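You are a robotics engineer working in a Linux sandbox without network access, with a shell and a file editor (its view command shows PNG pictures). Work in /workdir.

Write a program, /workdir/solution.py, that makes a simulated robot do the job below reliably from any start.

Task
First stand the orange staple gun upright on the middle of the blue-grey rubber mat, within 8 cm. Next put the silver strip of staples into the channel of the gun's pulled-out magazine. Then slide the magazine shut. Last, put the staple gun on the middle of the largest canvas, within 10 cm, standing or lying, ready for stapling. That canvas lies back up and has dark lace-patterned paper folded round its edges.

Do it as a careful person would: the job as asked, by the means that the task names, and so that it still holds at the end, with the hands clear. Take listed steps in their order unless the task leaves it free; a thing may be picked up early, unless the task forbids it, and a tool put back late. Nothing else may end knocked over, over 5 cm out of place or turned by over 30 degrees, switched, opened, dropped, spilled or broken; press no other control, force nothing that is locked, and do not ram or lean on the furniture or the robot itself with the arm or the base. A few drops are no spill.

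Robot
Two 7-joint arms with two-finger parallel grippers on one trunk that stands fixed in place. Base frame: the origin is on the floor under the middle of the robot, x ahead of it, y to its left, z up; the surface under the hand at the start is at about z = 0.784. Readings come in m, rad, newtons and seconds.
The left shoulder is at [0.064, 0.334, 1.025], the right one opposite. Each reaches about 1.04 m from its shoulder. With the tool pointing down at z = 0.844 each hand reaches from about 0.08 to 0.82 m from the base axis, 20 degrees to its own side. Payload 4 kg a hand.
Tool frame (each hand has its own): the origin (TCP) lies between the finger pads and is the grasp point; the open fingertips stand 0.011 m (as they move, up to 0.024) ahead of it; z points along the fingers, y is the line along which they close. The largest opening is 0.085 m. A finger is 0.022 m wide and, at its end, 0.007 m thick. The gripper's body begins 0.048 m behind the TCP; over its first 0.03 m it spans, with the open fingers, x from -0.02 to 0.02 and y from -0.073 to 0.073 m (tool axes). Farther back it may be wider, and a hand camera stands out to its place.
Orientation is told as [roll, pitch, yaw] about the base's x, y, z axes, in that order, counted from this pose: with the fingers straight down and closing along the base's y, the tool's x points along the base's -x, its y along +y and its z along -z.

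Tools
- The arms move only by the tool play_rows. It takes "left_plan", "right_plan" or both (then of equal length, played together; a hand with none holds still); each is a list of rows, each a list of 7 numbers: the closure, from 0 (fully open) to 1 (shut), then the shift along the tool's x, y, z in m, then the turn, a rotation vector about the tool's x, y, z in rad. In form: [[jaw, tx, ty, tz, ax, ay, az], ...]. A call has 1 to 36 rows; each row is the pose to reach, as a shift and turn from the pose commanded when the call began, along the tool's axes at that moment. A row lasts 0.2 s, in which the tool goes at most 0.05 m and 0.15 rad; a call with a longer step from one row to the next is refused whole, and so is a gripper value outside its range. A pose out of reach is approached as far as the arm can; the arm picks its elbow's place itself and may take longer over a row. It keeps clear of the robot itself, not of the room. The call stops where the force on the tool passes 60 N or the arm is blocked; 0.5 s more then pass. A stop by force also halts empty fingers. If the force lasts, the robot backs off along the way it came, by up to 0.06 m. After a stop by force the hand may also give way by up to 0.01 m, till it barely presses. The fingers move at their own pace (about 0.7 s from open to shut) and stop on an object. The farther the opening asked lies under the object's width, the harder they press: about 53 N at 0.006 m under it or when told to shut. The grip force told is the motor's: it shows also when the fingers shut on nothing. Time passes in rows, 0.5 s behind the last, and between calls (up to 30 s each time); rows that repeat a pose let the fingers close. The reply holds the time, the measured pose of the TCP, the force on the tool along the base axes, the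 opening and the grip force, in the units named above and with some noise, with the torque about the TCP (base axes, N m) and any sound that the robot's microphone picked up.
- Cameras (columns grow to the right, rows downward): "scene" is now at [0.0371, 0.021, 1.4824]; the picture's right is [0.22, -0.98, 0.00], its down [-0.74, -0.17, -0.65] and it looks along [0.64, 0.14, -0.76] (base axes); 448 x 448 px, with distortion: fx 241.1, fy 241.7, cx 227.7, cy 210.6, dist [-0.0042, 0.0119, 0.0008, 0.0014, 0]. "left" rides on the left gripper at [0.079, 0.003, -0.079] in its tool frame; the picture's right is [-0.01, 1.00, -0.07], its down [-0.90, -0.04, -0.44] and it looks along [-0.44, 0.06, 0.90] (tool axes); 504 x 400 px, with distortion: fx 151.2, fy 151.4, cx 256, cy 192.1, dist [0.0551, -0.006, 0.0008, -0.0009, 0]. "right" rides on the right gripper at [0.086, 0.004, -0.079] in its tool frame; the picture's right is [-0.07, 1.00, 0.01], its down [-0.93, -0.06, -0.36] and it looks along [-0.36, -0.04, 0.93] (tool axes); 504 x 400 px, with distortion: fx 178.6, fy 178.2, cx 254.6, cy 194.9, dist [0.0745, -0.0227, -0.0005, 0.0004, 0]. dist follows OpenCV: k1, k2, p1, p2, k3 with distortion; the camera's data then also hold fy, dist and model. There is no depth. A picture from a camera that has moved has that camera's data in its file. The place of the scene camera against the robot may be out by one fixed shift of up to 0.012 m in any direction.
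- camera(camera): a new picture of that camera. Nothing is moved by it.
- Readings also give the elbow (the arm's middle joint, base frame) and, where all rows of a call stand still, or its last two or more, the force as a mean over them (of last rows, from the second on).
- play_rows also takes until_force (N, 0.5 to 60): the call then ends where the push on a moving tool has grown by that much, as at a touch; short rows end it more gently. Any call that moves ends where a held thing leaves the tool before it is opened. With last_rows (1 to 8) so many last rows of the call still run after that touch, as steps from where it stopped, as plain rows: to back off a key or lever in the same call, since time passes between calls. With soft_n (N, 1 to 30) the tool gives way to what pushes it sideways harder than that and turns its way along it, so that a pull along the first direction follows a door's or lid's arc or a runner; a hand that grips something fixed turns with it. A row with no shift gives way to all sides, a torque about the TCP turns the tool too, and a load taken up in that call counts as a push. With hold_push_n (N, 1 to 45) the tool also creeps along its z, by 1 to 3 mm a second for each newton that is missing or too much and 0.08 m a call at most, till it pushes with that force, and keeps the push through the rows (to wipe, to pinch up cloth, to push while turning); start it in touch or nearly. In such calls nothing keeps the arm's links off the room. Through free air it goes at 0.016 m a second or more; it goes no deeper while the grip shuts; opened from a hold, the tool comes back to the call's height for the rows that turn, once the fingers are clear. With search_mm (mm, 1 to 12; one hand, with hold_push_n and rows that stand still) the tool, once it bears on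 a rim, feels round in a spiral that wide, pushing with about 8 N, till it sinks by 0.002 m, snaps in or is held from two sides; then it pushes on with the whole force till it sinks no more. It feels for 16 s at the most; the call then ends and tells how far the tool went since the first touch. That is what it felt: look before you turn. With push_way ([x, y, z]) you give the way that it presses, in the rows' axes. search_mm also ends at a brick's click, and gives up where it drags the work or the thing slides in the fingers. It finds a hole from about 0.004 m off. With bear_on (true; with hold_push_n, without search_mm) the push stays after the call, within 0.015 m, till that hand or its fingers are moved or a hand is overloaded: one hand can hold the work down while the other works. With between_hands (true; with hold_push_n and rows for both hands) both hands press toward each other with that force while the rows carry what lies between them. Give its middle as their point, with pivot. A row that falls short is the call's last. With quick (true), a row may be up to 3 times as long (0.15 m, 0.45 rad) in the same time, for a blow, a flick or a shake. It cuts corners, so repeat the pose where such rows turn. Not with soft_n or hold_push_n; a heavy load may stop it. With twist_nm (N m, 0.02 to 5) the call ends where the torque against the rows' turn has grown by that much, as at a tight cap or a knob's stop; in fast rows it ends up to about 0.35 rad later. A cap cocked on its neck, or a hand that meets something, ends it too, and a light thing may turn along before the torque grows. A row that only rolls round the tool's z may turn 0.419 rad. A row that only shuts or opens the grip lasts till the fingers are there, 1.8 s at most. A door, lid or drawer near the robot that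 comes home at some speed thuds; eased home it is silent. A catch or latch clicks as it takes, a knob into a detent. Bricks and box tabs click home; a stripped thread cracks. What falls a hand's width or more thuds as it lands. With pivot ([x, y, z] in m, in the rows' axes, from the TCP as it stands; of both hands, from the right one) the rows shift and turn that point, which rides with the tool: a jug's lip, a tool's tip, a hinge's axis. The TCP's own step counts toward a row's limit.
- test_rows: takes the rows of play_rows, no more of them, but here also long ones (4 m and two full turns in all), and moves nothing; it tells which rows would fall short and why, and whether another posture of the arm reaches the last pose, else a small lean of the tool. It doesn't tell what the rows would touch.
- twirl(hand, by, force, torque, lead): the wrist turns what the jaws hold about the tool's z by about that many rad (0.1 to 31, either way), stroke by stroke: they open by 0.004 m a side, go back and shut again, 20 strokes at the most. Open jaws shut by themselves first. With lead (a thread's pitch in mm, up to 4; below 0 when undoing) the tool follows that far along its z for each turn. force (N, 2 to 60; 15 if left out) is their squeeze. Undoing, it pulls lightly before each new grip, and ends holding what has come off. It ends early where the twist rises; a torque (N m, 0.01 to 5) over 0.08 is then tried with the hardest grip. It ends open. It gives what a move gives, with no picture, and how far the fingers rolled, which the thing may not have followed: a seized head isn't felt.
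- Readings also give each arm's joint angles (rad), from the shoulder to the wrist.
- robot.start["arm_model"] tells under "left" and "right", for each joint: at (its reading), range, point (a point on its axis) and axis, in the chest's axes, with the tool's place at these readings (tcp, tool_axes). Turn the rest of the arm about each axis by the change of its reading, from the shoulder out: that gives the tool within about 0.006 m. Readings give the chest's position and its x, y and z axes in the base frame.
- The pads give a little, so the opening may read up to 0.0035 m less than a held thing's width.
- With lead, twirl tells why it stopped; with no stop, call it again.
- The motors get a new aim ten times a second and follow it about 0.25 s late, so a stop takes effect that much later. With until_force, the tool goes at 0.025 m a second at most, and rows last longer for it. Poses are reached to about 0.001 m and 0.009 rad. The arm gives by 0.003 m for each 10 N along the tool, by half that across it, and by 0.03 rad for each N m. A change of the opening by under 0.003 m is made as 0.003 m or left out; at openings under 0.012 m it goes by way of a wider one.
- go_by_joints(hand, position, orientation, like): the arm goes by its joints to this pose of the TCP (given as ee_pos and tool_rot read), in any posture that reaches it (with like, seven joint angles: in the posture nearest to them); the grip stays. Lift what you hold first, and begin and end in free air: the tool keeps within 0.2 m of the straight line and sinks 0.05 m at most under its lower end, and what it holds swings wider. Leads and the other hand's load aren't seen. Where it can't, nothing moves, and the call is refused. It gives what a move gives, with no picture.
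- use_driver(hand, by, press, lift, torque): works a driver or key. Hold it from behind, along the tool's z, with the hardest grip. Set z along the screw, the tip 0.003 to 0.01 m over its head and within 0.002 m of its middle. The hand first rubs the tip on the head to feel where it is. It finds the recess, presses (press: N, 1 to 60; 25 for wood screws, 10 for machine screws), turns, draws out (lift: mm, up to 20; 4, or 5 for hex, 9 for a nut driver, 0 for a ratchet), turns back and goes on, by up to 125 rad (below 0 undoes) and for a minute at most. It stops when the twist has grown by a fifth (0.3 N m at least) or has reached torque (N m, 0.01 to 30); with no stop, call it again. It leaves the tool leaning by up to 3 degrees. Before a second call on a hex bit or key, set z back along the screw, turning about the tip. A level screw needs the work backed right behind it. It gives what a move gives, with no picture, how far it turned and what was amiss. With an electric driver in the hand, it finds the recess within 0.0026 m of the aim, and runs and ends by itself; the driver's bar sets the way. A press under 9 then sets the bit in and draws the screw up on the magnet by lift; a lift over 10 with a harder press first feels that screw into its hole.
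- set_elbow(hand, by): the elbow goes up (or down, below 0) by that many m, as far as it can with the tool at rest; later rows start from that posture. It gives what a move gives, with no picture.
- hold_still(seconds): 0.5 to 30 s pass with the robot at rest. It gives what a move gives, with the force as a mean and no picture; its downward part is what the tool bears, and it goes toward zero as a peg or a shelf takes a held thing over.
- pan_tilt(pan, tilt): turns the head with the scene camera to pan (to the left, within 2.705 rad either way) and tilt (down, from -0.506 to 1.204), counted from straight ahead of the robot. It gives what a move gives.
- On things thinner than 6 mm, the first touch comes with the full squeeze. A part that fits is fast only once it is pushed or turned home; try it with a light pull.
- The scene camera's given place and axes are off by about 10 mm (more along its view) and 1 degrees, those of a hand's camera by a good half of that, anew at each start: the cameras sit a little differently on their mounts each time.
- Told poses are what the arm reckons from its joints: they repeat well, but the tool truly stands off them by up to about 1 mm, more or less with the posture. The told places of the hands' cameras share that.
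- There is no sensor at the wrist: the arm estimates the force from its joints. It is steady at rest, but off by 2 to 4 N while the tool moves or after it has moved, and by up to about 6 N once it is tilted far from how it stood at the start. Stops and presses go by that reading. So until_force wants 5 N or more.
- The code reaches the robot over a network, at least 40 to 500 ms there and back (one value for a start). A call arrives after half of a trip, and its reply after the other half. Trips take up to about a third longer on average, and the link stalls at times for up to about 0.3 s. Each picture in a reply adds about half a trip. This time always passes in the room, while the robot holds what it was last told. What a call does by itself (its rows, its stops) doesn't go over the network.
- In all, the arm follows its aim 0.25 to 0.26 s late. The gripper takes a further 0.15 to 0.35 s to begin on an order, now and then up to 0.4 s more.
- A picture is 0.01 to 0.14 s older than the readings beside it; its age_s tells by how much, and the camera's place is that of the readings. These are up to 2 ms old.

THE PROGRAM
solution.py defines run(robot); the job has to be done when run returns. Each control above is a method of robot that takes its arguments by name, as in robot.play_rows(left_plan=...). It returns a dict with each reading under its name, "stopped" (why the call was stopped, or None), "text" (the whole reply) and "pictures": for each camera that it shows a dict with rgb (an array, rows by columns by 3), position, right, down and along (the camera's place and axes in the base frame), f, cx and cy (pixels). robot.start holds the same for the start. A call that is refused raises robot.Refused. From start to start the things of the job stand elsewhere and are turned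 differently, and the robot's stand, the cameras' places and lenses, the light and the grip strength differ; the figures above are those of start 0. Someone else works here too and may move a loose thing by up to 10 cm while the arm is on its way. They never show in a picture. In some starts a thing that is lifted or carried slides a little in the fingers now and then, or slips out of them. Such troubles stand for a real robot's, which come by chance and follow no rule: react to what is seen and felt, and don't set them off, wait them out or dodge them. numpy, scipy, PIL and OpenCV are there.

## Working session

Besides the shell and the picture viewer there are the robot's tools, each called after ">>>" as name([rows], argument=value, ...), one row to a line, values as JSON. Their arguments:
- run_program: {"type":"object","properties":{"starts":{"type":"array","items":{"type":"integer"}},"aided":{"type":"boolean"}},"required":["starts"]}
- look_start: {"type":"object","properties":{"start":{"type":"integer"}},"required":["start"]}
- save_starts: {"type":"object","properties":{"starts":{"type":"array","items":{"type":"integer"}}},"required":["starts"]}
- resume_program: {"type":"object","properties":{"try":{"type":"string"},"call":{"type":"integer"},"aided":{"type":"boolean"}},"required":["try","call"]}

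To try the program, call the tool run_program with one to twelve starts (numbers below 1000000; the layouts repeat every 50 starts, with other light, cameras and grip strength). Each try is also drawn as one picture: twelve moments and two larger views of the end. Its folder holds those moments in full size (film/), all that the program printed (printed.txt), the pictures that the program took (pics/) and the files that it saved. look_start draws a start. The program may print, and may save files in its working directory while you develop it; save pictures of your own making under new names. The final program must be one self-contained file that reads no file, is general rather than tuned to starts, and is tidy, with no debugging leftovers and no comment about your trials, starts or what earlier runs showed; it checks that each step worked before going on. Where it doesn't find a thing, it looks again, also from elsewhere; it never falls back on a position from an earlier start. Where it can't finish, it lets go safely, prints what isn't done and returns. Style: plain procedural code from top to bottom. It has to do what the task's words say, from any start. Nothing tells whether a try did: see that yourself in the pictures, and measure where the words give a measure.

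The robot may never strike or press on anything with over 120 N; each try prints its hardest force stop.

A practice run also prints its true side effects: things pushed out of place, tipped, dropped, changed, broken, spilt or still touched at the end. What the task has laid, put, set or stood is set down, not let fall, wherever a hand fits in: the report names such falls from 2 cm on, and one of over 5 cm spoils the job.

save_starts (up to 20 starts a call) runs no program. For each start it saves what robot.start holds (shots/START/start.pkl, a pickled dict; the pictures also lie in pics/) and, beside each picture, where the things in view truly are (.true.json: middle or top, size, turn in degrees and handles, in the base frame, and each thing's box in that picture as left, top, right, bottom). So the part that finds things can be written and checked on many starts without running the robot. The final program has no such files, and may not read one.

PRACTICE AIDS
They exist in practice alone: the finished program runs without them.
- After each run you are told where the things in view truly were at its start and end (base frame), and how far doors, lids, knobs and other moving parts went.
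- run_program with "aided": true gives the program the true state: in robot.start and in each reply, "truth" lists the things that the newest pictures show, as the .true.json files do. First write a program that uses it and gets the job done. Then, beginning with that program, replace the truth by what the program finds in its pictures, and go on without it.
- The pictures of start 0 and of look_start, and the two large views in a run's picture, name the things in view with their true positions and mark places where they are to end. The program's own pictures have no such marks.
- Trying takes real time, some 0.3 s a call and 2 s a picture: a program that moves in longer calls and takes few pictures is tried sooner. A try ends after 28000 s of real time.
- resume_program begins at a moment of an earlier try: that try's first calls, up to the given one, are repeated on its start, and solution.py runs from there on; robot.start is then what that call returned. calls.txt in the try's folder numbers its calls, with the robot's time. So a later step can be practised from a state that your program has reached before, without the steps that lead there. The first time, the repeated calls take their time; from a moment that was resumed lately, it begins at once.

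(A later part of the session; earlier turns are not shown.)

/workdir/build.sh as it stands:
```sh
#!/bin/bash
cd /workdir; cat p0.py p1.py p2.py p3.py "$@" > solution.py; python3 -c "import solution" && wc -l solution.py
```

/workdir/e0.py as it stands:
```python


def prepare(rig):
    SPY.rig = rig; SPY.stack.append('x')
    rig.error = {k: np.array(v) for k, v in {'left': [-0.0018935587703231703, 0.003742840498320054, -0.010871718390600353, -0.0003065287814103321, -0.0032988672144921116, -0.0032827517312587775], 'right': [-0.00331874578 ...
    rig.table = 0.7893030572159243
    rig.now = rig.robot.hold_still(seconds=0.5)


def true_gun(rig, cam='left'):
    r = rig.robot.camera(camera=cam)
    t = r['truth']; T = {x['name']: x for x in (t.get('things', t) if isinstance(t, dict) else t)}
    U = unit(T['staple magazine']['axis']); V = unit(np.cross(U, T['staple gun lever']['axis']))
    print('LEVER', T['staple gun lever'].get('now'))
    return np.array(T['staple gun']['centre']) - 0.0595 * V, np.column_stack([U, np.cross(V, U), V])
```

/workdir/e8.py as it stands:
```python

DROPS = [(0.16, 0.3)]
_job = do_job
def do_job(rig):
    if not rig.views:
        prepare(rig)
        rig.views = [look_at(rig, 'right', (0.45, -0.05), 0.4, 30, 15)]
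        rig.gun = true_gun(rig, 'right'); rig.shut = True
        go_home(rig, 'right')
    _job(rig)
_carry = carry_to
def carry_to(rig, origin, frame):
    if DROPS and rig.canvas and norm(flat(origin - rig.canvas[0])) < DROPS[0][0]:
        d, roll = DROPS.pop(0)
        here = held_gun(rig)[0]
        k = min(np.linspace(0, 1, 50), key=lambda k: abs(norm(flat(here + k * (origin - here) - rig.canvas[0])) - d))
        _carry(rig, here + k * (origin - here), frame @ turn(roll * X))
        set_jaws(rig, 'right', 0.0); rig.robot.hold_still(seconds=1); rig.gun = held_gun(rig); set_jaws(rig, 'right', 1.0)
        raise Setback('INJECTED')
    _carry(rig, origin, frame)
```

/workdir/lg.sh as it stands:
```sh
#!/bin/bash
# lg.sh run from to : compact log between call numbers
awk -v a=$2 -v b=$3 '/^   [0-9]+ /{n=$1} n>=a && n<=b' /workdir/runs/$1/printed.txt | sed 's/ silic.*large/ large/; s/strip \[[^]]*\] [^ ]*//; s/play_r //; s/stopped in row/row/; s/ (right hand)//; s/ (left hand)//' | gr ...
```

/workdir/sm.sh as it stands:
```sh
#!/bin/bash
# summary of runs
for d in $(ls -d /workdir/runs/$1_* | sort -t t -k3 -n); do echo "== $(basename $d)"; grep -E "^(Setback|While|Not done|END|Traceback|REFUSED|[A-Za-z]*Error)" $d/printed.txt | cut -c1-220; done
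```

```bash
cd /workdir && cat p0.py p1.py
```

```text
"""Stands the staple gun on the mat, loads and shuts its magazine, and puts it on the largest canvas.

The right hand handles the gun; the left hand handles the strip and pushes the magazine.
"""
from itertools import product
from types import SimpleNamespace

import cv2
import numpy as np
from numpy.linalg import norm
from scipy.ndimage import gaussian_filter, map_coordinates
from scipy.optimize import least_squares
from scipy.spatial.transform import Rotation

X, Y, Z = np.eye(3)
DOWN = np.diag([-1.0, 1.0, -1.0])


# ---------------------------------------------------------------- geometry

def unit(v):
    return np.asarray(v, float) / norm(v)


def turn(vector):
    """Rotation matrix of a rotation vector."""
    return cv2.Rodrigues(np.asarray(vector, float))[0]


def turn_of(matrix):
    return Rotation.from_matrix(matrix).as_rotvec()


def heading(angle):
    return np.array([np.cos(angle), np.sin(angle), 0.0])


def azimuth(v):
    return np.arctan2(v[1], v[0])


def flat(v):
    return np.array([v[0], v[1], 0.0])


def axes(z, x):
    """Axes (as columns) with this z, and with x as near to the given one as it can be."""
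    z = unit(z)
    x = unit(x - z * (z @ x))
    return np.column_stack([x, np.cross(z, x), z])


def at(pose, local):
    """Where points lie that are given in a pose, which is (origin, axes)."""
    return pose[0] + np.asarray(local) @ pose[1].T


def within(pose, points):
    return (points - pose[0]) @ pose[1]


def compose(pose, local_pose):
    return at(pose, local_pose[0]), pose[1] @ local_pose[1]


def inverse(pose):
    return -pose[0] @ pose[1], pose[1].T


# ---------------------------------------------------------------- pictures

def corrected(view, error):
    """The view with its camera shifted and turned by error, in the camera's own axes."""
    return dict(view, pos=view["pos"] + error[:3] @ view["R"], R=turn(error[3:]) @ view["R"])


def project(view, points):
    """Pixels of points; those behind the camera or far aside land outside the picture."""
    q = (points - view["pos"]) @ view["R"].T
    x, y = (q[..., i] / np.maximum(q[..., 2], 1e-3) for i in (0, 1))
    k1, k2, p1, p2, k3 = view["dist"]
    r2 = np.minimum(x * x + y * y, view["rim"])
    gain = 1 + k1 * r2 + k2 * r2 ** 2 + k3 * r2 ** 3 + np.clip(2 * (p1 * y + p2 * x), -0.02, 0.02)
    return np.stack([x * gain + p2 * r2, y * gain + p1 * r2], -1) * view["f"] + view["c"]


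def rays(view, pixels):
    seen = (pixels - view["c"]) / view["f"]
    k1, k2, p1, p2, k3 = view["dist"]
    q = seen
    for _ in range(8):
        r2 = np.minimum((q * q).sum(-1, keepdims=True), view["rim"])
        gain = 1 + k1 * r2 + k2 * r2 ** 2 + k3 * r2 ** 3 + 2 * (q @ [[p2], [p1]])
        q = (seen - r2 * [p2, p1]) / gain
    return q @ view["R"][:2] + view["R"][2]


def on_level(view, pixels, height):
    d = rays(view, pixels)
    return view["pos"] + d * (height - view["pos"][2]) / np.minimum(d[..., 2:], -1e-3)


def make_view(picture):
    height, width = picture["rgb"].shape[:2]
    f = np.array([picture["f"], picture.get("fy", picture["f"])])
    return {"rgb": np.ascontiguousarray(picture["rgb"], np.uint8), "pos": np.array(picture["position"], float),
            "R": np.array([picture["right"], picture["down"], picture["along"]], float),
            "f": f, "c": np.array([picture["cx"], picture["cy"]]), "dist": picture.get("dist", [0] * 5),
            "rim": 0.27 * (height ** 2 + width ** 2) / f[0] ** 2, "free": np.ones((height, width), np.float32)}


def past_gripper(view, tcp, tool, opening):
    """Mask of the pixels of a hand's picture that its own gripper leaves free."""
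    height, width = view["free"].shape
    d = rays(view, np.stack(np.meshgrid(np.arange(0.5, width, 2), np.arange(0.5, height, 2)), -1)) @ tool
    eye = (view["pos"] - tcp) @ tool
    tip = 0.027 - 0.013 * (opening / 0.085) ** 2
    hidden = np.zeros(d.shape[:2], bool)
    for x, ahead in ((-0.013, tip), (0.0, tip), (0.014, tip), (0.022, tip - 0.04)):
        p = eye + d * (x - eye[0]) / np.minimum(d[..., :1], -1e-3)
        out = np.abs(p[..., 1]) - opening / 2
        hidden |= (out > -0.001) & (p[..., 2] < np.minimum(ahead, tip - 1.5 * (out - 0.012))) | (p[..., 2] < -0.045)
    return cv2.resize((~hidden).astype(np.float32), (width, height), interpolation=cv2.INTER_NEAREST)


def level_grid(centre, half, step, angle=0.0):
    """Points of a level square about centre; the columns run along angle."""
    a = np.arange(-round(half / step), round(half / step) + 1) * step
    return centre + a[None, :, None] * heading(angle) + a[:, None, None] * heading(angle + np.pi / 2)


def sample(view, image, points):
    """What an image of the view shows at a grid of points, and which of them it sees."""
    uv = project(view, points).astype(np.float32)
    seen = cv2.remap(view["free"], uv, None, cv2.INTER_LINEAR) > 0.99
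    return cv2.remap(image, uv, None, cv2.INTER_LINEAR, borderMode=cv2.BORDER_REPLICATE), seen


def blur(image, sigma):
    return cv2.GaussianBlur(image, (0, 0), sigma)


def shrink(mask, size):
    return cv2.erode(mask.astype(np.uint8), np.ones((size, size), np.uint8)) > 0


def log_colour(view):
    return np.log(view["rgb"].astype(np.float32) + 20)


# ---------------------------------------------------------------- camera calibration

def table_matches(views, height):
    """Pixel pairs of patches of the table top that two of the views both show."""
    centre = flat(np.mean([on_level(v, v["c"] - [0, 50], height) for v in views], 0)) + height * Z
    step, half, reach = 0.0015, 14, 20
    grid = level_grid(centre, 0.33, step)
    maps = []
    for view in views:
        grey, seen = sample(view, blur(log_colour(view).mean(-1), 0.6), grid)
        seen &= norm(grid - view["pos"], axis=-1) < 1.9 * (view["pos"][2] - height)
        maps.append((np.tanh((blur(grey, 1.0) - blur(grey, 3.5)) / 0.03), shrink(seen, 2 * half + 7)))
    places = range(half + reach, len(grid) - half - reach, 16)
    matches = []
    for i, (a, seen_a) in enumerate(maps):
        for j, (b, seen_b) in enumerate(maps[:i]):
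            pairs = []
            for r, c in [(r, c) for r in places for c in places if seen_a[r, c] and seen_b[r, c]]:
                n = half + reach
                score = cv2.matchTemplate(b[r - n:r + n + 1, c - n:c + n + 1],
                                          a[r - half:r + half + 1, c - half:c + half + 1], cv2.TM_CCOEFF_NORMED)
                _, best, _, (x, y) = cv2.minMaxLoc(score)
                if best < 0.5 or min(x, y) < 1 or max(x, y) >= 2 * reach:
                    continue
                peak = [k - reach + (s[2] - s[0]) / (4 * s[1] - 2 * s[0] - 2 * s[2] + 1e-9)
                        for k, s in ((x, score[y, x - 1:x + 2]), (y, score[y - 1:y + 2, x]))]
                if cv2.circle(score, (x, y), 4, 0, -1).max() < best - 0.1:
                    pairs.append([grid[r, c], grid[r, c] + step * flat(peak)])
            if pairs:
                pairs = np.array(pairs)
                matches.append((i, j, project(views[i], pairs[:, 0]), project(views[j], pairs[:, 1])))
    return matches


def calibrate(views, height):
    """How a hand's camera truly sits, the table's height, and how many patches agree on that."""
    def misfit(x):
        fixed = [corrected(v, x[:6]) for v in views]
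        return np.concatenate([(on_level(fixed[i], a, x[6]) - on_level(fixed[j], b, x[6]))[:, :2]
                               for i, j, a, b in matches])

    x = np.r_[np.zeros(6), height]
    for scales in ((0.01, 0.005, 0.003, 0.002, 0.001), (0.002, 0.001, 0.001, 0.0007)):
        matches = table_matches([corrected(v, x[:6]) for v in views], x[6])
        if not matches:
            return np.zeros(6), height, 0
        for scale in scales:
            weight = 1 / (1 + (misfit(x) ** 2).sum(1, keepdims=True) / scale ** 2) / scale
            x = least_squares(lambda x: np.r_[(misfit(x) * weight).ravel(), x[:3] / 0.005, x[3:6] / 0.008],
                              x, x_scale=0.01, max_nfev=4).x
    return x[:6], x[6], int((norm(misfit(x), axis=1) < 0.001).sum())


# ---------------------------------------------------------------- finding the gun
# A gun pose is (origin, frame): the middle of its sole, and as columns the directions
# to its rear, to its side and to its top. Outlines are (rearward, upward, half thickness).

BODY = np.array([(-65, 17, 13), (93, 17, 13), (94, 36, 13), (86, 51, 13), (70, 68, 11.5), (50, 82, 10), (25, 97, 8),
                 (0, 108.5, 7), (-23, 115, 7), (-59, 117, 10), (-72, 116, 11), (-86, 109, 11), (-94, 59, 13.5),
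                 (-73, 54.5, 13.5)]) / 1000
HOLE = np.array([(-52, 58, 13), (-40, 47, 13), (53, 46.5, 13), (50, 54, 9), (41, 61, 10), (19, 74, 11), (-2, 83, 10),
                 (-15, 87, 9), (-40, 88, 10), (-48, 83, 13)]) / 1000
LEVER = np.array([(-57, 117, 10), (-34, 135, 10), (8, 146, 10), (63, 151, 10), (97, 146, 10), (92, 131, 10),
                  (60, 134, 10), (10, 128, 10), (-25, 115, 10)]) / 1000
NOSE = np.array([(-92, 2, 12), (-62, 2, 12), (-72, 53, 12), (-94, 57, 12)]) / 1000
MAGAZINE = np.array([(90, 0, 10), (188, 0, 10), (191, 0, 13), (204, 0, 13), (204, 22, 13), (191, 22, 13),
                     (188, 12, 10), (90, 12, 10)]) / 1000
HEAD = BODY[-5:]
GUN_MIDDLE = np.array([0.0, 0.0, 0.0595])


def faces(outline):
    return np.array([outline[:, [0, 2, 1]] * [1, side, 1] for side in (1, -1)])


def prism(view, pose, outlines):
    """Mask of a slab of the gun whose faces have these outlines."""
    mask = np.zeros(view["free"].shape, np.uint8)
    rings = [np.round(np.clip(project(view, at(pose, faces(o))), -3000, 3000) * 8).astype(np.int32) for o in outlines]
    for side in (0, 1):
        cv2.fillPoly(mask, [ring[side] for ring in rings], 1, shift=3)
    for a, b in rings:
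        for quad in np.stack([a, np.roll(a, 1, 0), np.roll(b, 1, 0), b], 1):
            cv2.fillPoly(mask, [quad], 1, shift=3)
    return mask > 0


def signed_distance(mask):
    inside, outside = (cv2.distanceTransform(m.astype(np.uint8), cv2.DIST_L2, 5) for m in (mask, ~mask))
    return np.clip(np.where(mask, 0.5 - inside, outside - 0.5), -300, 300)


def read(image, pixels):
    return map_coordinates(image, [pixels[..., 1], pixels[..., 0]], order=1, mode="nearest")


def mark_orange(view):
    """Adds the orange patches of the picture to the view."""
    rgb = blur(view["rgb"].astype(np.float32), 0.7)
    red, green = rgb[..., 0] + 10, rgb[..., 1] + 10
    cast = np.clip(np.median(red / green), 0.8, 1.2)
    excess = red - np.minimum(green * cast, 265)
    share = excess / red
    near, about = (cv2.dilate(excess, np.ones((n, n))) for n in (5, 41))
    mask = (share > 0.14) & (excess > 0.4 * about) | (red > 230) & (red - green > 30) & (excess > 20)
    mask = mask & (excess > 0.45 * near) | (share > 0.5) & (excess > 30) & (excess > 0.25 * about)
    _, labels = cv2.connectedComponents(mask.astype(np.uint8), connectivity=4)
    strong = np.bincount(labels.ravel(), ((share > 0.36) & (excess > 45) & mask).ravel())
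    view["patches"] = labels * (strong > 3 + 0.03 * np.bincount(labels.ravel()))[labels]
    view["orange"] = view["patches"] > 0
    view["to_orange"] = blur(signed_distance(view["orange"]), 0.8)
    view["clear"] = (view["free"] > 0) & ((rgb[..., 0] < 240) | view["orange"])


def gun_shape(view, pose):
    """Where the gun would show orange."""
    shape = prism(view, pose, [BODY, HOLE])
    eye = within(pose, view["pos"])
    if eye[2] > 0.12:
        shape &= ~prism(view, pose, [LEVER])
    if eye[0] < -0.095:
        shape = shape & ~prism(view, pose, [NOSE]) | prism(view, pose, [HEAD])
    return shape


def gun_match(view, pose):
    """Overlap, 0 to 1, of the gun in this pose with the orange patches that it touches."""
    shape, clear = gun_shape(view, pose), view["clear"]
    touched = np.bincount(view["patches"][shape], minlength=view["patches"].max() + 1) > 0
    orange = touched[view["patches"]] & view["orange"]
    return np.count_nonzero(shape & orange & clear) / (np.count_nonzero((shape | orange) & clear) + 20)


def fit_gun(view, guess, leeway, pivot=GUN_MIDDLE):
    """Fits the gun's silhouette. leeway: how far it may shift along, and turn about, its own axes."""
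    rings = [ring for outline in (BODY, HOLE) for ring in faces(outline)]
    rim = np.concatenate([np.linspace(a, b, int(norm(a - b) / 0.004) + 1, endpoint=False)
                          for ring in rings for a, b in zip(ring, np.roll(ring, 1, 0))]
                         + [faces(BODY)[0] * [1, k, 1] for k in np.linspace(-0.7, 0.7, 7)])
    inner = np.pad(shrink(view["clear"], 5)[3:-3, 3:-3], 3).astype(np.float32)

    def pose(x):
        frame = guess[1] @ turn(x[3:])
        return at(guess, pivot + x[:3]) - frame @ pivot, frame

    def misfit(change):
        gaps = read(view["to_orange"], project(view, at(pose(x + change), rim[used])))
        return np.r_[weight * gaps, (x + change) / leeway]

    x = np.zeros(6)
    for scale in (30, 15, 8, 4, 2, 1.5, 1.5):
        cover = cv2.blur(gun_shape(view, pose(x)).astype(np.float32), (3, 3))
        pixels = project(view, at(pose(x), rim))
        used = (np.abs(read(cover, pixels) - 0.55) < 0.38) & (read(inner, pixels) > 0.9)
        if used.sum() < 10:
            break
        weight = 0.5 / np.sqrt(scale) / np.hypot(1, (read(view["to_orange"], pixels[used]) / scale) ** 2)
        x = x + least_squares(misfit, np.zeros(6), x_scale=[0.01] * 3 + [0.1] * 3, max_nfev=6).x
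    return pose(x), gun_match(view, pose(x))


def stands(pose):
    return pose[1][2, 2] > 0.9


def fit_resting_gun(view, guess):
    standing, lying = [0.05, 0.05, 0.002, 0.01, 0.01, 0.3], [0.05, 0.004, 0.05, 0.05, 0.5, 0.04]
    return fit_gun(view, guess, standing if stands(guess) else lying)


def orange_patches(view, least):
    """The pixels of the largest orange patches, the largest first."""
    sizes = np.bincount(view["patches"].ravel())
    return [np.argwhere(view["patches"] == label)[::3, ::-1]
            for label in 1 + np.argsort(-sizes[1:])[:3] if sizes[label] >= least]


def search_gun(view, table):
    """The gun as it lies or stands in a picture from above, and how well that matches."""
    guesses = []
    for pixels in orange_patches(view, 60):
        area = np.maximum(-rays(view, pixels)[:, 2], 0.3) ** -3.0
        for side in (1, -1, 0):
            if side:
                middle = np.average(on_level(view, pixels, table + 0.016), 0, area)
            else:
                middle = on_level(view, pixels.mean(0), table + 0.063)
            for angle in np.radians(np.arange(0, 360, 20)):
                frame = axes(side * np.cross(heading(angle), Z) if side else Z, heading(angle))
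                pose = middle - frame @ [-0.01, 0, 0.058], frame
                guesses.append((gun_match(view, pose), side, pose))
    guesses.sort(key=lambda g: -g[0])
    fits = [fit_resting_gun(view, g[2]) for side in (1, -1, 0) for g in [g for g in guesses if g[1] == side][:3]]
    return max(fits, key=lambda fit: fit[1], default=(None, 0.0))
```

```bash
cd /workdir && cat p2.py
```

```text
# ---------------------------------------------------------------- finding the mat, the canvas and the strip
# Edges are (half length, half width, 1 or -1 as the colour gets warmer or cooler outward).

MAT = SimpleNamespace(name="mat", height=0.006, edges=[(0.155, 0.075, 1)], blue=1.0, least=0.5)
CANVAS = SimpleNamespace(name="canvas", height=0.014, edges=[(0.113, 0.113, 1), (0.147, 0.147, -1)],
                         blue=1.3, least=0.4)
WALL_TOP = 0.011
STRIP_HEIGHT = 0.008


def slopes(image):
    return [cv2.Sobel(image, -1, dx, 1 - dx, scale=1 / 8) for dx in (1, 0)]


def line_kernel(size, step, start, end):
    """Filter that averages along a line whose ends are given from the kernel's middle."""
    kernel = np.zeros((size, size), np.uint8)
    a, b = (tuple(int(round(16 * (k / step + size // 2))) for k in p[:2]) for p in (start, end))
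    cv2.line(kernel, a, b, 255, 1, cv2.LINE_AA, 4)
    return kernel.astype(np.float32) / kernel.sum()


def sides(half_length, half_width, angle):
    """(outward normal, start, end) of a rectangle's sides about its middle, the long ones first."""
    a, b = heading(angle), heading(angle + np.pi / 2)
    return [(s * n, s * n * out - along, s * n * out + along)
            for n, out, along in ((b, half_width, a * half_length), (a, half_length, b * half_width)) for s in (1, -1)]


def correlate(image, kernel):
    return cv2.filter2D(image.astype(np.float32), -1, kernel.astype(np.float32), borderType=cv2.BORDER_CONSTANT)


def find_rectangle(views, thing, centre, reach):
    """The likeliest place of the mat or the canvas within reach of centre, as (middle, angle, score)."""
    step = 0.004
    radius = max(np.hypot(a, b) for a, b, _ in thing.edges) + 3 * step
    grid = level_grid(centre, reach + radius, step)
    total, count = 0.0, 0.0
    for view in views:
        colour = blur(log_colour(view), 1.0)
        warmth, seen = sample(view, colour[..., 0] - thing.blue * colour[..., 2], grid)
        seen = shrink(seen & (sample(view, view["to_orange"], grid)[0] > 0), 5)
        slope = np.array(slopes(blur(warmth, 1.2)))
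        total = total + seen * slope / np.hypot(norm(slope, axis=0), 0.015)
        count = count + seen
    field = total / np.maximum(count, 1)
    allowed = (norm(grid - centre, axis=-1) < reach).astype(np.uint8)
    best = (centre, 0.0, -1.0)
    for angle in np.radians(np.arange(0, 180, 2)):
        lines = [(sign * n, norm(p - q), line_kernel(2 * int(radius / step) + 1, step, p, q))
                 for a, b, sign in thing.edges for n, p, q in sides(a, b, angle)]
        score = sum(correlate(field[k], sum(n[k] * length * line for n, length, line in lines)) for k in (0, 1))
        _, top, _, (col, row) = cv2.minMaxLoc(score / sum(line[1] for line in lines), allowed)
        best = max(best, (grid[row, col], angle, top), key=lambda found: found[2])
    return best


def sharp_edges(views, grid):
    """On a level grid: the strength (xx, xy, yy) of sharp edges, where it is coloured, and where no view sees it."""
    step = norm(grid[0, 1] - grid[0, 0])
    total, weights = 0.0, 0.0
    for view in views:
        colour, seen = sample(view, log_colour(view), grid)
        grey, seen = colour.mean(-1), shrink(seen, 5)
        gx, gy = slopes((blur(grey, 0.0007 / step) - 0.9 * blur(grey, 0.0025 / step)) * 0.001 / step)
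        size = np.hypot(gx, gy)
        floor = max(0.008, 5 * np.median(size[seen])) if seen.any() else 1.0
        edges = np.array([gx * gx, gx * gy, gy * gy]) / (size ** 2 + floor ** 2)
        weight = seen * (0.25 / norm(grid - view["pos"], axis=-1)) ** 3
        coloured = np.ptp(colour - np.median(log_colour(view)[view["free"] > 0], 0), axis=-1) > 0.5
        total = total + weight * np.array([*edges, coloured])
        weights = weights + weight
    mean = total / (weights + 0.05)
    return mean[:3], mean[3], weights == 0


def strip_scores(edges, coloured, unseen, step, angle):
    """How much each place looks like a speckled grey bar of the strip's size that lies by itself at this angle."""
    a, b = heading(angle), heading(angle + np.pi / 2)
    across, lengthwise = (np.tensordot([n[0] ** 2, 2 * n[0] * n[1], n[1] ** 2], edges, 1) for n in (b, a))

    def mean_on(image, *lines):
        kernels = [line_kernel(2 * int(0.055 / step) + 1, 1000 * step, u0 * a + w0 * b, u1 * a + w1 * b)
                   for u0, w0, u1, w1 in lines]
        return correlate(image, np.mean(kernels, 0))

    flanks = mean_on(across, (-30, 5.6, 30, 5.6), (-30, -5.6, 30, -5.6))
    ends = np.minimum(*(mean_on(lengthwise, (u, -5.6, u, 5.6)) for u in (-30, 30)))
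    speckle = mean_on(lengthwise, *((-27, w, 27, w) for w in (-3, 0, 3)))
    streak = mean_on(across, (-27, 0, 27, 0))
    beyond = np.max([mean_on(across + 0.4 * unseen, (u, w, u + 16, w)) for u in (-52, 36) for w in (-5.6, 5.6)], 0)
    beside = mean_on(across + lengthwise, (-30, 18, 30, 18), (-30, -18, 30, -18))
    tint = mean_on(coloured, *((-27, w, 27, w) for w in (-4, 0, 4)))
    return 1.45 * flanks + 0.6 * ends + 1.5 * speckle - 0.9 * streak - 1.2 * beyond - 1.5 * beside - 1.5 * tint


def find_strips(views, centre, half, count=1):
    """The likeliest places of the strip about centre, each as (middle of its top, angle, score)."""
    step = 0.0012 if half > 0.1 else 0.0008
    angles = np.radians(np.arange(0, 180, 4 if half > 0.1 else 2))
    grid = level_grid(centre, half + 0.055, step)
    maps = sharp_edges(views, grid)
    scores = np.array([strip_scores(*maps, step, angle) for angle in angles])
    best = scores.max(0)
    best[np.abs(grid - centre).max(-1) > half] = -1
    found = []
    for _ in range(count):
        _, top, _, (col, row) = cv2.minMaxLoc(best)
        found.append((grid[row, col], angles[scores[:, row, col].argmax()], top))
        cv2.circle(best, (col, row), int(0.035 / step), -1, -1)
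    return found


def without_magazine(view, gun):
    """The view with the pulled-out magazine painted over, as its edges are much like the strip's."""
    mask = ~shrink(~prism(view, gun, [MAGAZINE]), 3)
    return dict(view, rgb=cv2.inpaint(view["rgb"], mask.astype(np.uint8), 5, cv2.INPAINT_TELEA))


def band(view, pose, start, end, height, across):
    """Brightness on a level band along a pose's x: the rows run across it, the columns are 1 mm apart."""
    u, w = np.meshgrid(np.arange(start, end, 0.001), across)
    return sample(view, log_colour(view).mean(-1), at(pose, np.stack([u, w, 0 * u + height], -1)))


def centre_on_channel(view, gun, reach, swing):
    """The gun's pose, shifted and swung so that the bright wall tops and the dark cap line up, and a score."""
    step = 0.0001
    across = np.arange(-300, 301) * step
    shifts = np.arange(-reach, reach, step)
    best = (gun, -9.0)
    for angle in np.arange(-swing, swing + 1e-4, 0.004):
        frame = axes(Z, turn(angle * Z) @ gun[1][:, 0])
        pose = at(gun, [0.17, 0, 0]) - 0.17 * frame[:, 0], frame
        grey, seen = band(view, pose, 0.112, 0.186, WALL_TOP, across)
        ridge = gaussian_filter(grey, (4, 1.5)) - gaussian_filter(grey, (15, 1.5))
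        walls = (np.tanh(ridge / 0.12) * seen).sum(1) / (seen.sum(1) + 8)
        grey, seen = band(view, pose, 0.193, 0.202, 0.02, across)
        cap = (np.tanh(gaussian_filter(grey, (5, 1), (1, 0)) / 0.02) * seen).mean(1)
        score = sum(np.interp(shifts + side * 0.0078, across, walls)
                    + 0.5 * side * np.interp(shifts + side * 0.0117, across, cap) for side in (1, -1))
        if score.max() > best[1]:
            best = (pose[0] + shifts[score.argmax()] * frame[:, 1], frame), score.max()
    return best


def speckle_in_channel(view, gun):
    """How speckled the channel's middle is from wall to wall: staples are, its bare floor is not."""
    grey, _ = band(view, gun, 0.118, 0.184, WALL_TOP, np.arange(-0.004, 0.0041, 0.0005))
    fine = gaussian_filter(grey, (1, 0.5)) - gaussian_filter(grey, (1, 2.5))
    return min(np.median(np.abs(half)) for half in np.array_split(fine, 2))


def find_clutter(views, centre):
    """Points about centre where the views show something that is unlike the table top."""
    grid = level_grid(centre, 0.3, 0.005)
    votes, count = 0, 0
    for view in views:
        colour, seen = sample(view, blur(log_colour(view), 1.5), grid)
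        if seen.any():
            change = colour - np.median(colour[seen], 0)
            votes = votes + (seen & ((change.mean(-1) < -0.6) | (np.ptp(change, axis=-1) > 0.6)))
            count = count + seen
    return grid[shrink(votes > 0.6 * count, 2)]
```

>>> resume_program(try="028_start5", call=175, aided=true)

```text
start 5: the program ran to its end; ended at 446 s after 73 calls; force stops 0; side effects: none; picture: runs/039_start5/film.png
truly, at the start (base frame, m): staple gun middle [0.54, -0.257, 0.804], turned 163.0 degrees; iron rest top [0.397, -0.047, 0.795], turned 103.0 degrees; strip of staples middle [0.466, 0.155, 0.793], turned 171.0 degrees; staple channel top [0.488, -0.11, 0.807], turned 163.0 degrees; staple magazine middle [0.493, -0.093, 0.807], slid to 0.0949 (shut 0.0, open 0.095); large canvas middle [0.982, 0.049, 0.798], turned 93.0 degrees; staple gun lever middle [0.617, -0.254, 0.802], turned to -0.0 degrees (shut 0.0, open 27.0); silicone iron rest middle [0.397, -0.047, 0.792], turned 103.0 degrees
truly, at the end (base frame, m): staple gun middle [0.94, 0.032, 0.813], turned 30.0 degrees; iron rest top [0.397, -0.047, 0.795], turned 103.0 degrees; strip of staples middle [12.748, -31.25, -99.987], turned -179.0 degrees; staple channel top [1.002, -0.012, 0.81], turned 30.0 degrees; staple magazine middle [1.018, -0.003, 0.808], slid to 0.0 (shut 0.0, open 0.095); large canvas middle [0.981, 0.052, 0.798], turned 92.0 degrees; staple box middle [0.61, 0.555, 0.799], turned -112.0 degrees; staple lifter middle [0.664, 0.456, 0.8], turned -10.0 degrees; silicone iron rest middle [0.397, -0.047, 0.792], turned 103.0 degrees; pine offcut middle [0.581, 0.712, 0.799], turned -26.0 degrees
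truly, parts that move: staple magazine slides from 0 (shut) to 95 (open) mm: 94.9 at the start, 0 to 94.9 on the way, 0 at the end; staple gun lever turns from 0 (shut) to 27 (open) degrees: -0 at the start, -0 to -0 on the way, -0 at the end
```

```bash
cd /workdir && ./sm.sh 039; ./lg.sh 039_start5 0 100 210
```

```text
== 039_start5
Setback while putting the gun on the canvas: INJECTED
END t 446.3 calls 73
   2 R t300 [0.3592, -0.1036, 1.0926] F[0.4, 1.1, -0.7] o0.0853/0 q[ 0.3  -0.03 -0.36  1.77  0.03  1.14 -0.15] el1.45   
   4 pic right TRUE ([ 0.393  -0.065   0.7945] rpy[ 0.   0.  91.7])  large [0.982, 0.049, 0.798] 93.0/0
   5 pic right TRUE ([ 0.393  -0.065   0.7945] rpy[ 0.   0.  91.7])  large [0.982, 0.049, 0.798] 93.0/0
LEVER -0.0
   6 go_by_ R t304 [0.4197, -0.3395, 1.0198] F[0.6, 0.7, -0.8] o0.0853/0 q[-0.05  0.16 -0.03  1.77  0.    1.21  0.02] el1.44   
> find_flat_thing/find_rectangle ([ 0.398  -0.048   0.7953] 0.2443 0.7140) 0.5s
> do_job/find_flat_thing ([ 0.398  -0.048   0.7953] 0.2443) 0.5s
   7 R t308 [0.6251, -0.0562, 1.0563] F[1.0, 1.7, 0.4] o0.0853/0 q[ 0.45  0.39 -0.11  1.52  0.33  0.66 -0.48] el1.41   
   9 pic right TRUE ([ 0.393  -0.065   0.7945] rpy[ 0.   0.  91.7])  large [0.982, 0.049, 0.798] 93.0/0
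> find_flat_thing/find_rectangle ([0.974  0.052  0.8033] 0.0349 0.6967) 0.6s
   10 R t312 [0.7868, 0.0013, 1.0201] F[0.7, -0.2, -0.9] o0.0853/0 q[ 0.43  0.84 -0.13  0.84  0.28  0.88 -0.33] el1.31   
   12 pic right TRUE ([ 0.393  -0.065   0.7945] rpy[ 0.   0.  91.7])  large [0.982, 0.049, 0.798] 93.0/0
> find_flat_thing/find_rectangle ([0.978  0.052  0.8033] 0.0349 0.9012) 0.6s
> put_gun_on_canvas/find_flat_thing ([0.978  0.052  0.8033] 0.0349) 1.2s
   13 R t318 [0.1976, -0.184, 1.0631] F[0.0, 1.2, -0.3] o0.0853/0 q[-0.03 -0.51 -0.18  2.19 -0.42  1.3   1.16] el1.39   
   15 pic right TRUE ([ 0.393  -0.065   0.7945] rpy[ 0.   0.  91.7])  large [0.982, 0.049, 0.798] 93.0/0
> find_gun/search_gun (([ 0.3942 -0.0647  0.7947] rpy[-0.6 -0.5 92. ]) 0.8956) 0.4s
> follow/find_rectangle ([0.974  0.044  0.8033] 0.0000 0.0000) 0.3s
> follow/find_rectangle ([ 0.958  -0.076   0.8033] 0.0000 0.0000) 0.4s
> put_gun_on_canvas/follow ([0.978  0.052  0.8033] 0.0349) 0.7s
> put_gun_on_canvas/place_on_canvas ([0.958  0.022  0.7893] rpy[ 0.   0.  42.9]) 0.3s
   16 go_by_ R t325 [0.5004, -0.3599, 1.0499] F[-1.1, 1.5, -1.1] o0.0853/0 q[-0.78  0.63 -1.3   1.42  0.61  1.54  1.1 ] el1.37   
   17 go_by_ R t329 [0.3981, -0.2425, 0.9648] F[-0.4, 1.4, -2.8] o0.0853/0 q[-1.25  1.63 -1.78  1.98  0.57  1.04  1.06] el1.01   
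   18 R t330 [0.3969, -0.1957, 0.968] F[-0.4, 0.7, -2.4] o0.0684/0 q[-1.17  1.6  -1.76  2.05  0.61  0.9   0.99] el1.02   
   20 pic right TRUE ([ 0.393  -0.065   0.7945] rpy[ 0.   0.  91.7])  large [0.982, 0.049, 0.798] 93.0/0
> come_up_to_gun/fit_resting_gun (([ 0.392  -0.0653  0.7954] rpy[-0.4 -0.2 92.5]) 0.9289) 0.0s
   21 R t337 [0.3925, -0.0874, 0.9261] F[-0.6, 2.5, -0.9] o0.0684/0 q[-0.93  1.54 -1.55  2.17  0.78  0.48  0.86] el1.04 10  
   22 R t339 [0.3928, -0.0876, 0.9261] F[-0.4, 2.1, -0.9] o0.0209/20 q[-0.93  1.54 -1.55  2.17  0.78  0.48  0.86] el1.04   
   23 R t340 [0.3921, -0.0874, 0.9556] F[0.6, 2.0, -6.5] o0.0209/20 q[-0.93  1.5  -1.62  2.17  0.74  0.52  0.82] el1.06   
   24 set_el R t342 [0.3922, -0.0873, 0.9555] F[0.6, 1.9, -6.8] o0.0209/19 q[-0.91  1.62 -1.74  2.17  0.96  0.63  0.61] el1.01   
   25 R t343 [0.3931, -0.0874, 0.9754] F[0.5, 2.3, -6.9] o0.0209/20 q[-0.9   1.58 -1.78  2.15  0.91  0.65  0.59] el1.03   
   26 R t345 [0.5854, -0.0557, 0.9759] F[0.5, 1.8, -5.3] o0.0209/20 q[-0.71  1.48 -1.64  1.8   1.02  0.48  0.48] el1.07   
   27 set_el R t347 [0.5846, -0.0556, 0.9756] F[-0.1, 3.4, -6.1] o0.0209/20 q[-0.68  1.65 -1.84  1.81  1.3   0.69  0.3 ] el1.00   
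   28 R t349 [0.7765, -0.0237, 0.9753] F[1.0, 2.3, -6.1] o0.0209/20 q[-0.42  1.56 -1.74  1.35  1.45  0.55  0.15] el1.03   
   29 set_el R t350 [0.7766, -0.0233, 0.9755] F[1.2, 2.3, -6.8] o0.0209/20 q[-0.4   1.63 -1.84  1.35  1.56  0.64  0.13] el1.01   
   30 R t352 [0.8359, -0.0417, 0.9689] F[1.6, 3.4, -6.4] o0.0209/19 q[-0.37  1.62 -1.81  1.24  1.67  0.57 -0.29] el1.01   
   31 R t353 [0.8358, -0.0423, 0.9702] F[1.4, 2.4, -1.5] o0.0853/0 q[-0.37  1.61 -1.8   1.25  1.68  0.57 -0.32] el1.01   
   33 R t357 [0.8357, -0.0422, 0.97] F[1.4, 2.4, -1.4] o0.0000/16 q[-0.37  1.61 -1.8   1.25  1.68  0.57 -0.32] el1.01   
Setback while putting the gun on the canvas: INJECTED
   34 R t358 [0.8363, -0.0417, 0.9988] F[0.5, 1.8, -0.8] o0.0000/16 q[-0.36  1.58 -1.83  1.23  1.66  0.61 -0.31] el1.03   
   35 go_by_ R t362 [0.4998, -0.36, 1.0505] F[-1.0, 1.1, -1.0] o0.0000/16 q[-0.79  0.63 -1.3   1.43  0.6   1.53  1.09] el1.37   
   36 go_by_ R t367 [0.4195, -0.34, 1.0201] F[0.5, 0.9, -0.6] o0.0000/16 q[-0.06  0.16 -0.03  1.78  0.    1.21  0.03] el1.44   
   37 R t370 [0.6253, -0.0567, 1.0545] F[0.6, 2.6, -1.3] o0.0850/0 q[ 0.44  0.39 -0.12  1.52  0.33  0.67 -0.47] el1.41   
   39 pic right TRUE ([0.8012 0.0265 0.8164] rpy[-95.2  -4.6  48.7])  large [0.982, 0.052, 0.798] 92.0/0
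> find_flat_thing/find_rectangle ([0.974  0.052  0.8033] 0.0349 0.6044) 0.5s
   40 R t374 [0.7861, 0.0019, 1.0197] F[0.8, 1.9, -0.8] o0.0850/0 q[ 0.43  0.84 -0.13  0.85  0.29  0.87 -0.34] el1.31   
   42 pic right TRUE ([0.8012 0.0265 0.8164] rpy[-95.2  -4.6  48.7])  large [0.982, 0.052, 0.798] 92.0/0
> find_flat_thing/find_rectangle ([0.978  0.056  0.8033] 0.0349 0.8583) 0.5s
> put_gun_on_canvas/find_flat_thing ([0.978  0.056  0.8033] 0.0349) 1.1s
   43 R t379 [0.621, -0.1924, 1.0186] F[-0.5, 1.9, -0.5] o0.0850/0 q[-0.57  0.71 -0.94  1.41  0.02  0.95  1.07] el1.35   
   45 pic right TRUE ([0.8012 0.0265 0.8164] rpy[-95.2  -4.6  48.7])  large [0.982, 0.052, 0.798] 92.0/0
> find_gun/search_gun (([0.8027 0.0329 0.8118] rpy[-95.4  -3.6  48. ]) 0.9226) 0.3s
> follow/find_rectangle ([0.978  0.052  0.8033] 0.0349 0.3088) 0.3s
> follow/find_rectangle ([0.978  0.052  0.8033] 0.0349 0.3088) 0.4s
> put_gun_on_canvas/follow ([0.978  0.056  0.8033] 0.0349) 0.7s
> put_gun_on_canvas/place_on_canvas ([ 0.9515 -0.0269  0.8033] rpy[-90.    0.   13.1]) 0.3s
   46 go_by_ R t384 [0.4998, -0.3595, 1.0494] F[0.4, 2.6, -0.6] o0.0850/0 q[-0.79  0.62 -1.3   1.43  0.6   1.52  1.09] el1.37   
   47 go_by_ R t390 [0.7106, -0.0233, 0.9639] F[-0.4, 1.5, -0.9] o0.0850/0 q[-0.16  0.79 -0.71  1.66  0.48 -0.04  0.24] el1.32   
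   48 set_el R t395 [0.7108, -0.0234, 0.964] F[0.9, 2.9, -2.6] o0.0850/0 q[-0.36  1.05 -1.22  1.65 -1.32 -0.39  2.33] el1.24   
   49 R t397 [0.7405, 0.0056, 0.8545] F[2.4, 1.6, -1.6] o0.0680/0 q[-0.27  1.33 -1.21  1.57 -0.92 -0.46  2.15] el1.13   
   51 pic right TRUE ([0.8012 0.0265 0.8164] rpy[-95.2  -4.6  48.7])  large [0.982, 0.052, 0.798] 92.0/0
> come_up_to_gun/fit_resting_gun (([0.8001 0.0263 0.8195] rpy[-97.1  -4.1  48. ]) 0.9470) 0.0s
   52 R t399 [0.737, -0.0009, 0.8614] F[2.3, 2.4, -1.8] o0.0680/0 q[-0.29  1.32 -1.22  1.6  -0.89 -0.48  2.13] el1.14   
   54 pic right TRUE ([0.8012 0.0265 0.8164] rpy[-95.2  -4.6  48.7])  large [0.982, 0.052, 0.798] 92.0/0
> come_up_to_gun/fit_resting_gun (([0.8    0.0264 0.8208] rpy[-97.6  -3.6  48. ]) 0.9479) 0.0s
   55 set_el R t403 [0.737, -0.0005, 0.8617] F[0.6, 1.1, -0.3] o0.0680/0 q[-0.32  1.62 -1.63  1.6  -0.92 -0.82  2.54] el1.01   
   56 R t406 [0.7729, 0.0332, 0.8286] F[0.6, 1.3, -0.7] o0.0680/0 q[-0.22  1.66 -1.59  1.41 -0.92 -0.73  2.59] el0.99 10  
   57 R t408 [0.7728, 0.0333, 0.8284] F[0.5, 0.9, -0.9] o0.0464/20 q[-0.22  1.66 -1.59  1.41 -0.92 -0.73  2.59] el0.99   
   58 R t409 [0.7734, 0.0334, 0.8584] F[1.6, 2.6, -6.4] o0.0461/19 q[-0.22  1.61 -1.61  1.41 -0.97 -0.75  2.61] el1.01   
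   59 R t410 [0.7743, 0.0332, 0.8709] F[0.6, 1.8, -6.1] o0.0461/19 q[-0.2   1.58 -1.66  1.31 -1.23 -0.78  2.74] el1.03   
   60 R t412 [0.8291, 0.021, 0.8699] F[0.4, 2.8, -6.2] o0.0461/19 q[-0.12  1.55 -1.62  1.17 -1.12 -0.82  2.55] el1.04   
   61 set_el R t413 [0.8296, 0.0202, 0.8694] F[0.4, 2.0, -5.9] o0.0461/19 q[-0.11  1.62 -1.75  1.17 -1.04 -0.9   2.61] el1.01   
   62 R t414 [0.8853, 0.0069, 0.8707] F[2.0, 1.8, -5.3] o0.0461/19 q[-0.    1.6  -1.73  0.96 -0.92 -0.93  2.45] el1.02   
   63 R t416 [0.9346, -0.0075, 0.8668] F[1.6, 2.0, -4.6] o0.0461/20 q[ 0.14  1.57 -1.7   0.66 -0.91 -0.92  2.4 ] el1.03   
   64 R t421 [0.9356, -0.0068, 0.8282] F[0.8, 2.4, -1.2] o0.0461/19 q[ 0.13  1.63 -1.68  0.67 -0.86 -0.86  2.35] el1.01 7 row 19: the force on the tool changed by as mu 
   65 R t422 [0.9355, -0.007, 0.8281] F[1.7, 2.7, -2.5] o0.0461/19 q[ 0.13  1.63 -1.67  0.68 -0.86 -0.86  2.34] el1.01 7 row 4: the force on the tool changed by as muc 
   66 R t425 [0.9349, -0.0083, 0.8258] F[1.1, 1.9, -1.5] o0.0626/0 q[ 0.13  1.63 -1.67  0.67 -0.86 -0.86  2.34] el1.01   
   67 R t427 [0.8886, -0.0183, 0.8625] F[0.9, 1.5, -1.4] o0.0626/0 q[ 0.02  1.58 -1.66  0.98 -0.82 -1.02  2.18] el1.03   
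   68 R t428 [0.8883, -0.0185, 0.9993] F[1.8, 1.4, -1.7] o0.0626/0 q[ 0.06  1.39 -1.75  0.86 -0.99 -1.14  2.37] el1.11   
   69 go_by_ R t437 [0.4198, -0.3406, 1.0197] F[0.6, 0.3, -0.6] o0.0626/0 q[-0.04  0.16 -0.01  1.77 -0.    1.21  0.03] el1.44   
   70 R t440 [0.7443, 0.0327, 1.0191] F[2.3, 0.6, -1.2] o0.0853/0 q[ 0.64  0.84  0.05  0.84  0.36  0.99 -0.74] el1.31   
   72 pic right TRUE ([ 0.9539 -0.0258  0.8148] rpy[-91.7   5.2  13.3])  large [0.981, 0.052, 0.798] 92.0/0
> find_gun/search_gun (([ 0.9528 -0.0263  0.8114] rpy[-88.8   3.8  12.5]) 0.9348) 0.4s
> follow/find_rectangle ([0.978  0.056  0.8033] 0.0349 0.8817) 0.3s
> follow/find_rectangle ([0.978  0.056  0.8033] 0.0349 0.8817) 0.4s
> put_gun_on_canvas/follow ([0.978  0.056  0.8033] 0.0349) 0.6s
   73 go_by_ R t446 [0.4194, -0.3402, 1.0198] F[-1.6, 2.0, -1.0] o0.0853/0 q[-0.03  0.15  0.01  1.78 -0.    1.21  0.04] el1.44   
END t 446.3 calls 73
                                                                                                                                                                                                                  
```

View /workdir/runs/039_start5/film.png

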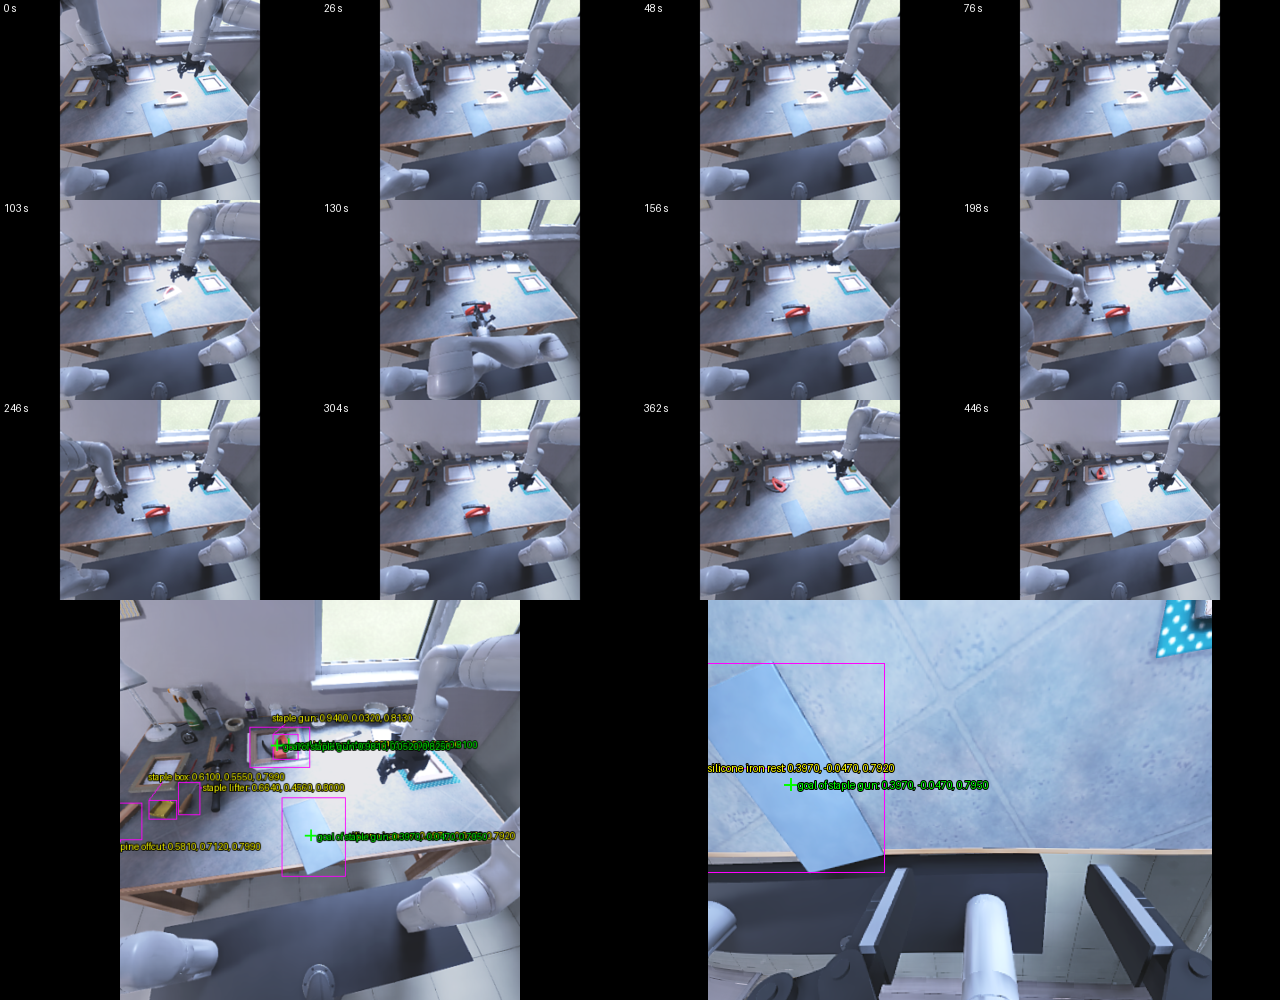

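```bash
cd /workdir && sed -i 's/^DROPS = .*/DROPS = [(0.33, -0.3)]/' e8.py && ./build.sh dbg.py e0.py e8.py
```

```text
1332 solution.py
```

>>> resume_program(try="028_start5", call=175, aided=true)

```text
start 5: the program ran to its end; ended at 858 s after 257 calls; force stops 0; side effects: none; picture: runs/040_start5/film.png
truly, at the start (base frame, m): staple gun middle [0.54, -0.257, 0.804], turned 163.0 degrees; iron rest top [0.397, -0.047, 0.795], turned 103.0 degrees; strip of staples middle [0.466, 0.155, 0.793], turned 171.0 degrees; staple channel top [0.488, -0.11, 0.807], turned 163.0 degrees; staple magazine middle [0.493, -0.093, 0.807], slid to 0.0949 (shut 0.0, open 0.095); large canvas middle [0.982, 0.049, 0.798], turned 93.0 degrees; staple gun lever middle [0.617, -0.254, 0.802], turned to -0.0 degrees (shut 0.0, open 27.0); silicone iron rest middle [0.397, -0.047, 0.792], turned 103.0 degrees
truly, at the end (base frame, m): staple gun middle [0.678, 0.016, 0.848], turned -35.0 degrees; iron rest top [0.397, -0.047, 0.795], turned 103.0 degrees; staple channel top [0.707, 0.058, 0.792], turned -35.0 degrees; staple magazine middle [0.716, 0.072, 0.797], slid to 0.0 (shut 0.0, open 0.095); large canvas middle [0.982, 0.049, 0.798], turned 93.0 degrees; staple box middle [0.61, 0.555, 0.799], turned -112.0 degrees; staple lifter middle [0.664, 0.456, 0.8], turned -10.0 degrees; silicone iron rest middle [0.397, -0.047, 0.792], turned 103.0 degrees; pine offcut middle [0.581, 0.712, 0.799], turned -26.0 degrees
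truly, parts that move: staple magazine slides from 0 (shut) to 95 (open) mm: 94.9 at the start, 0 to 94.9 on the way, 0 at the end; staple gun lever turns from 0 (shut) to 27 (open) degrees: -0 at the start, -0 to -0 on the way, -0 at the end
```

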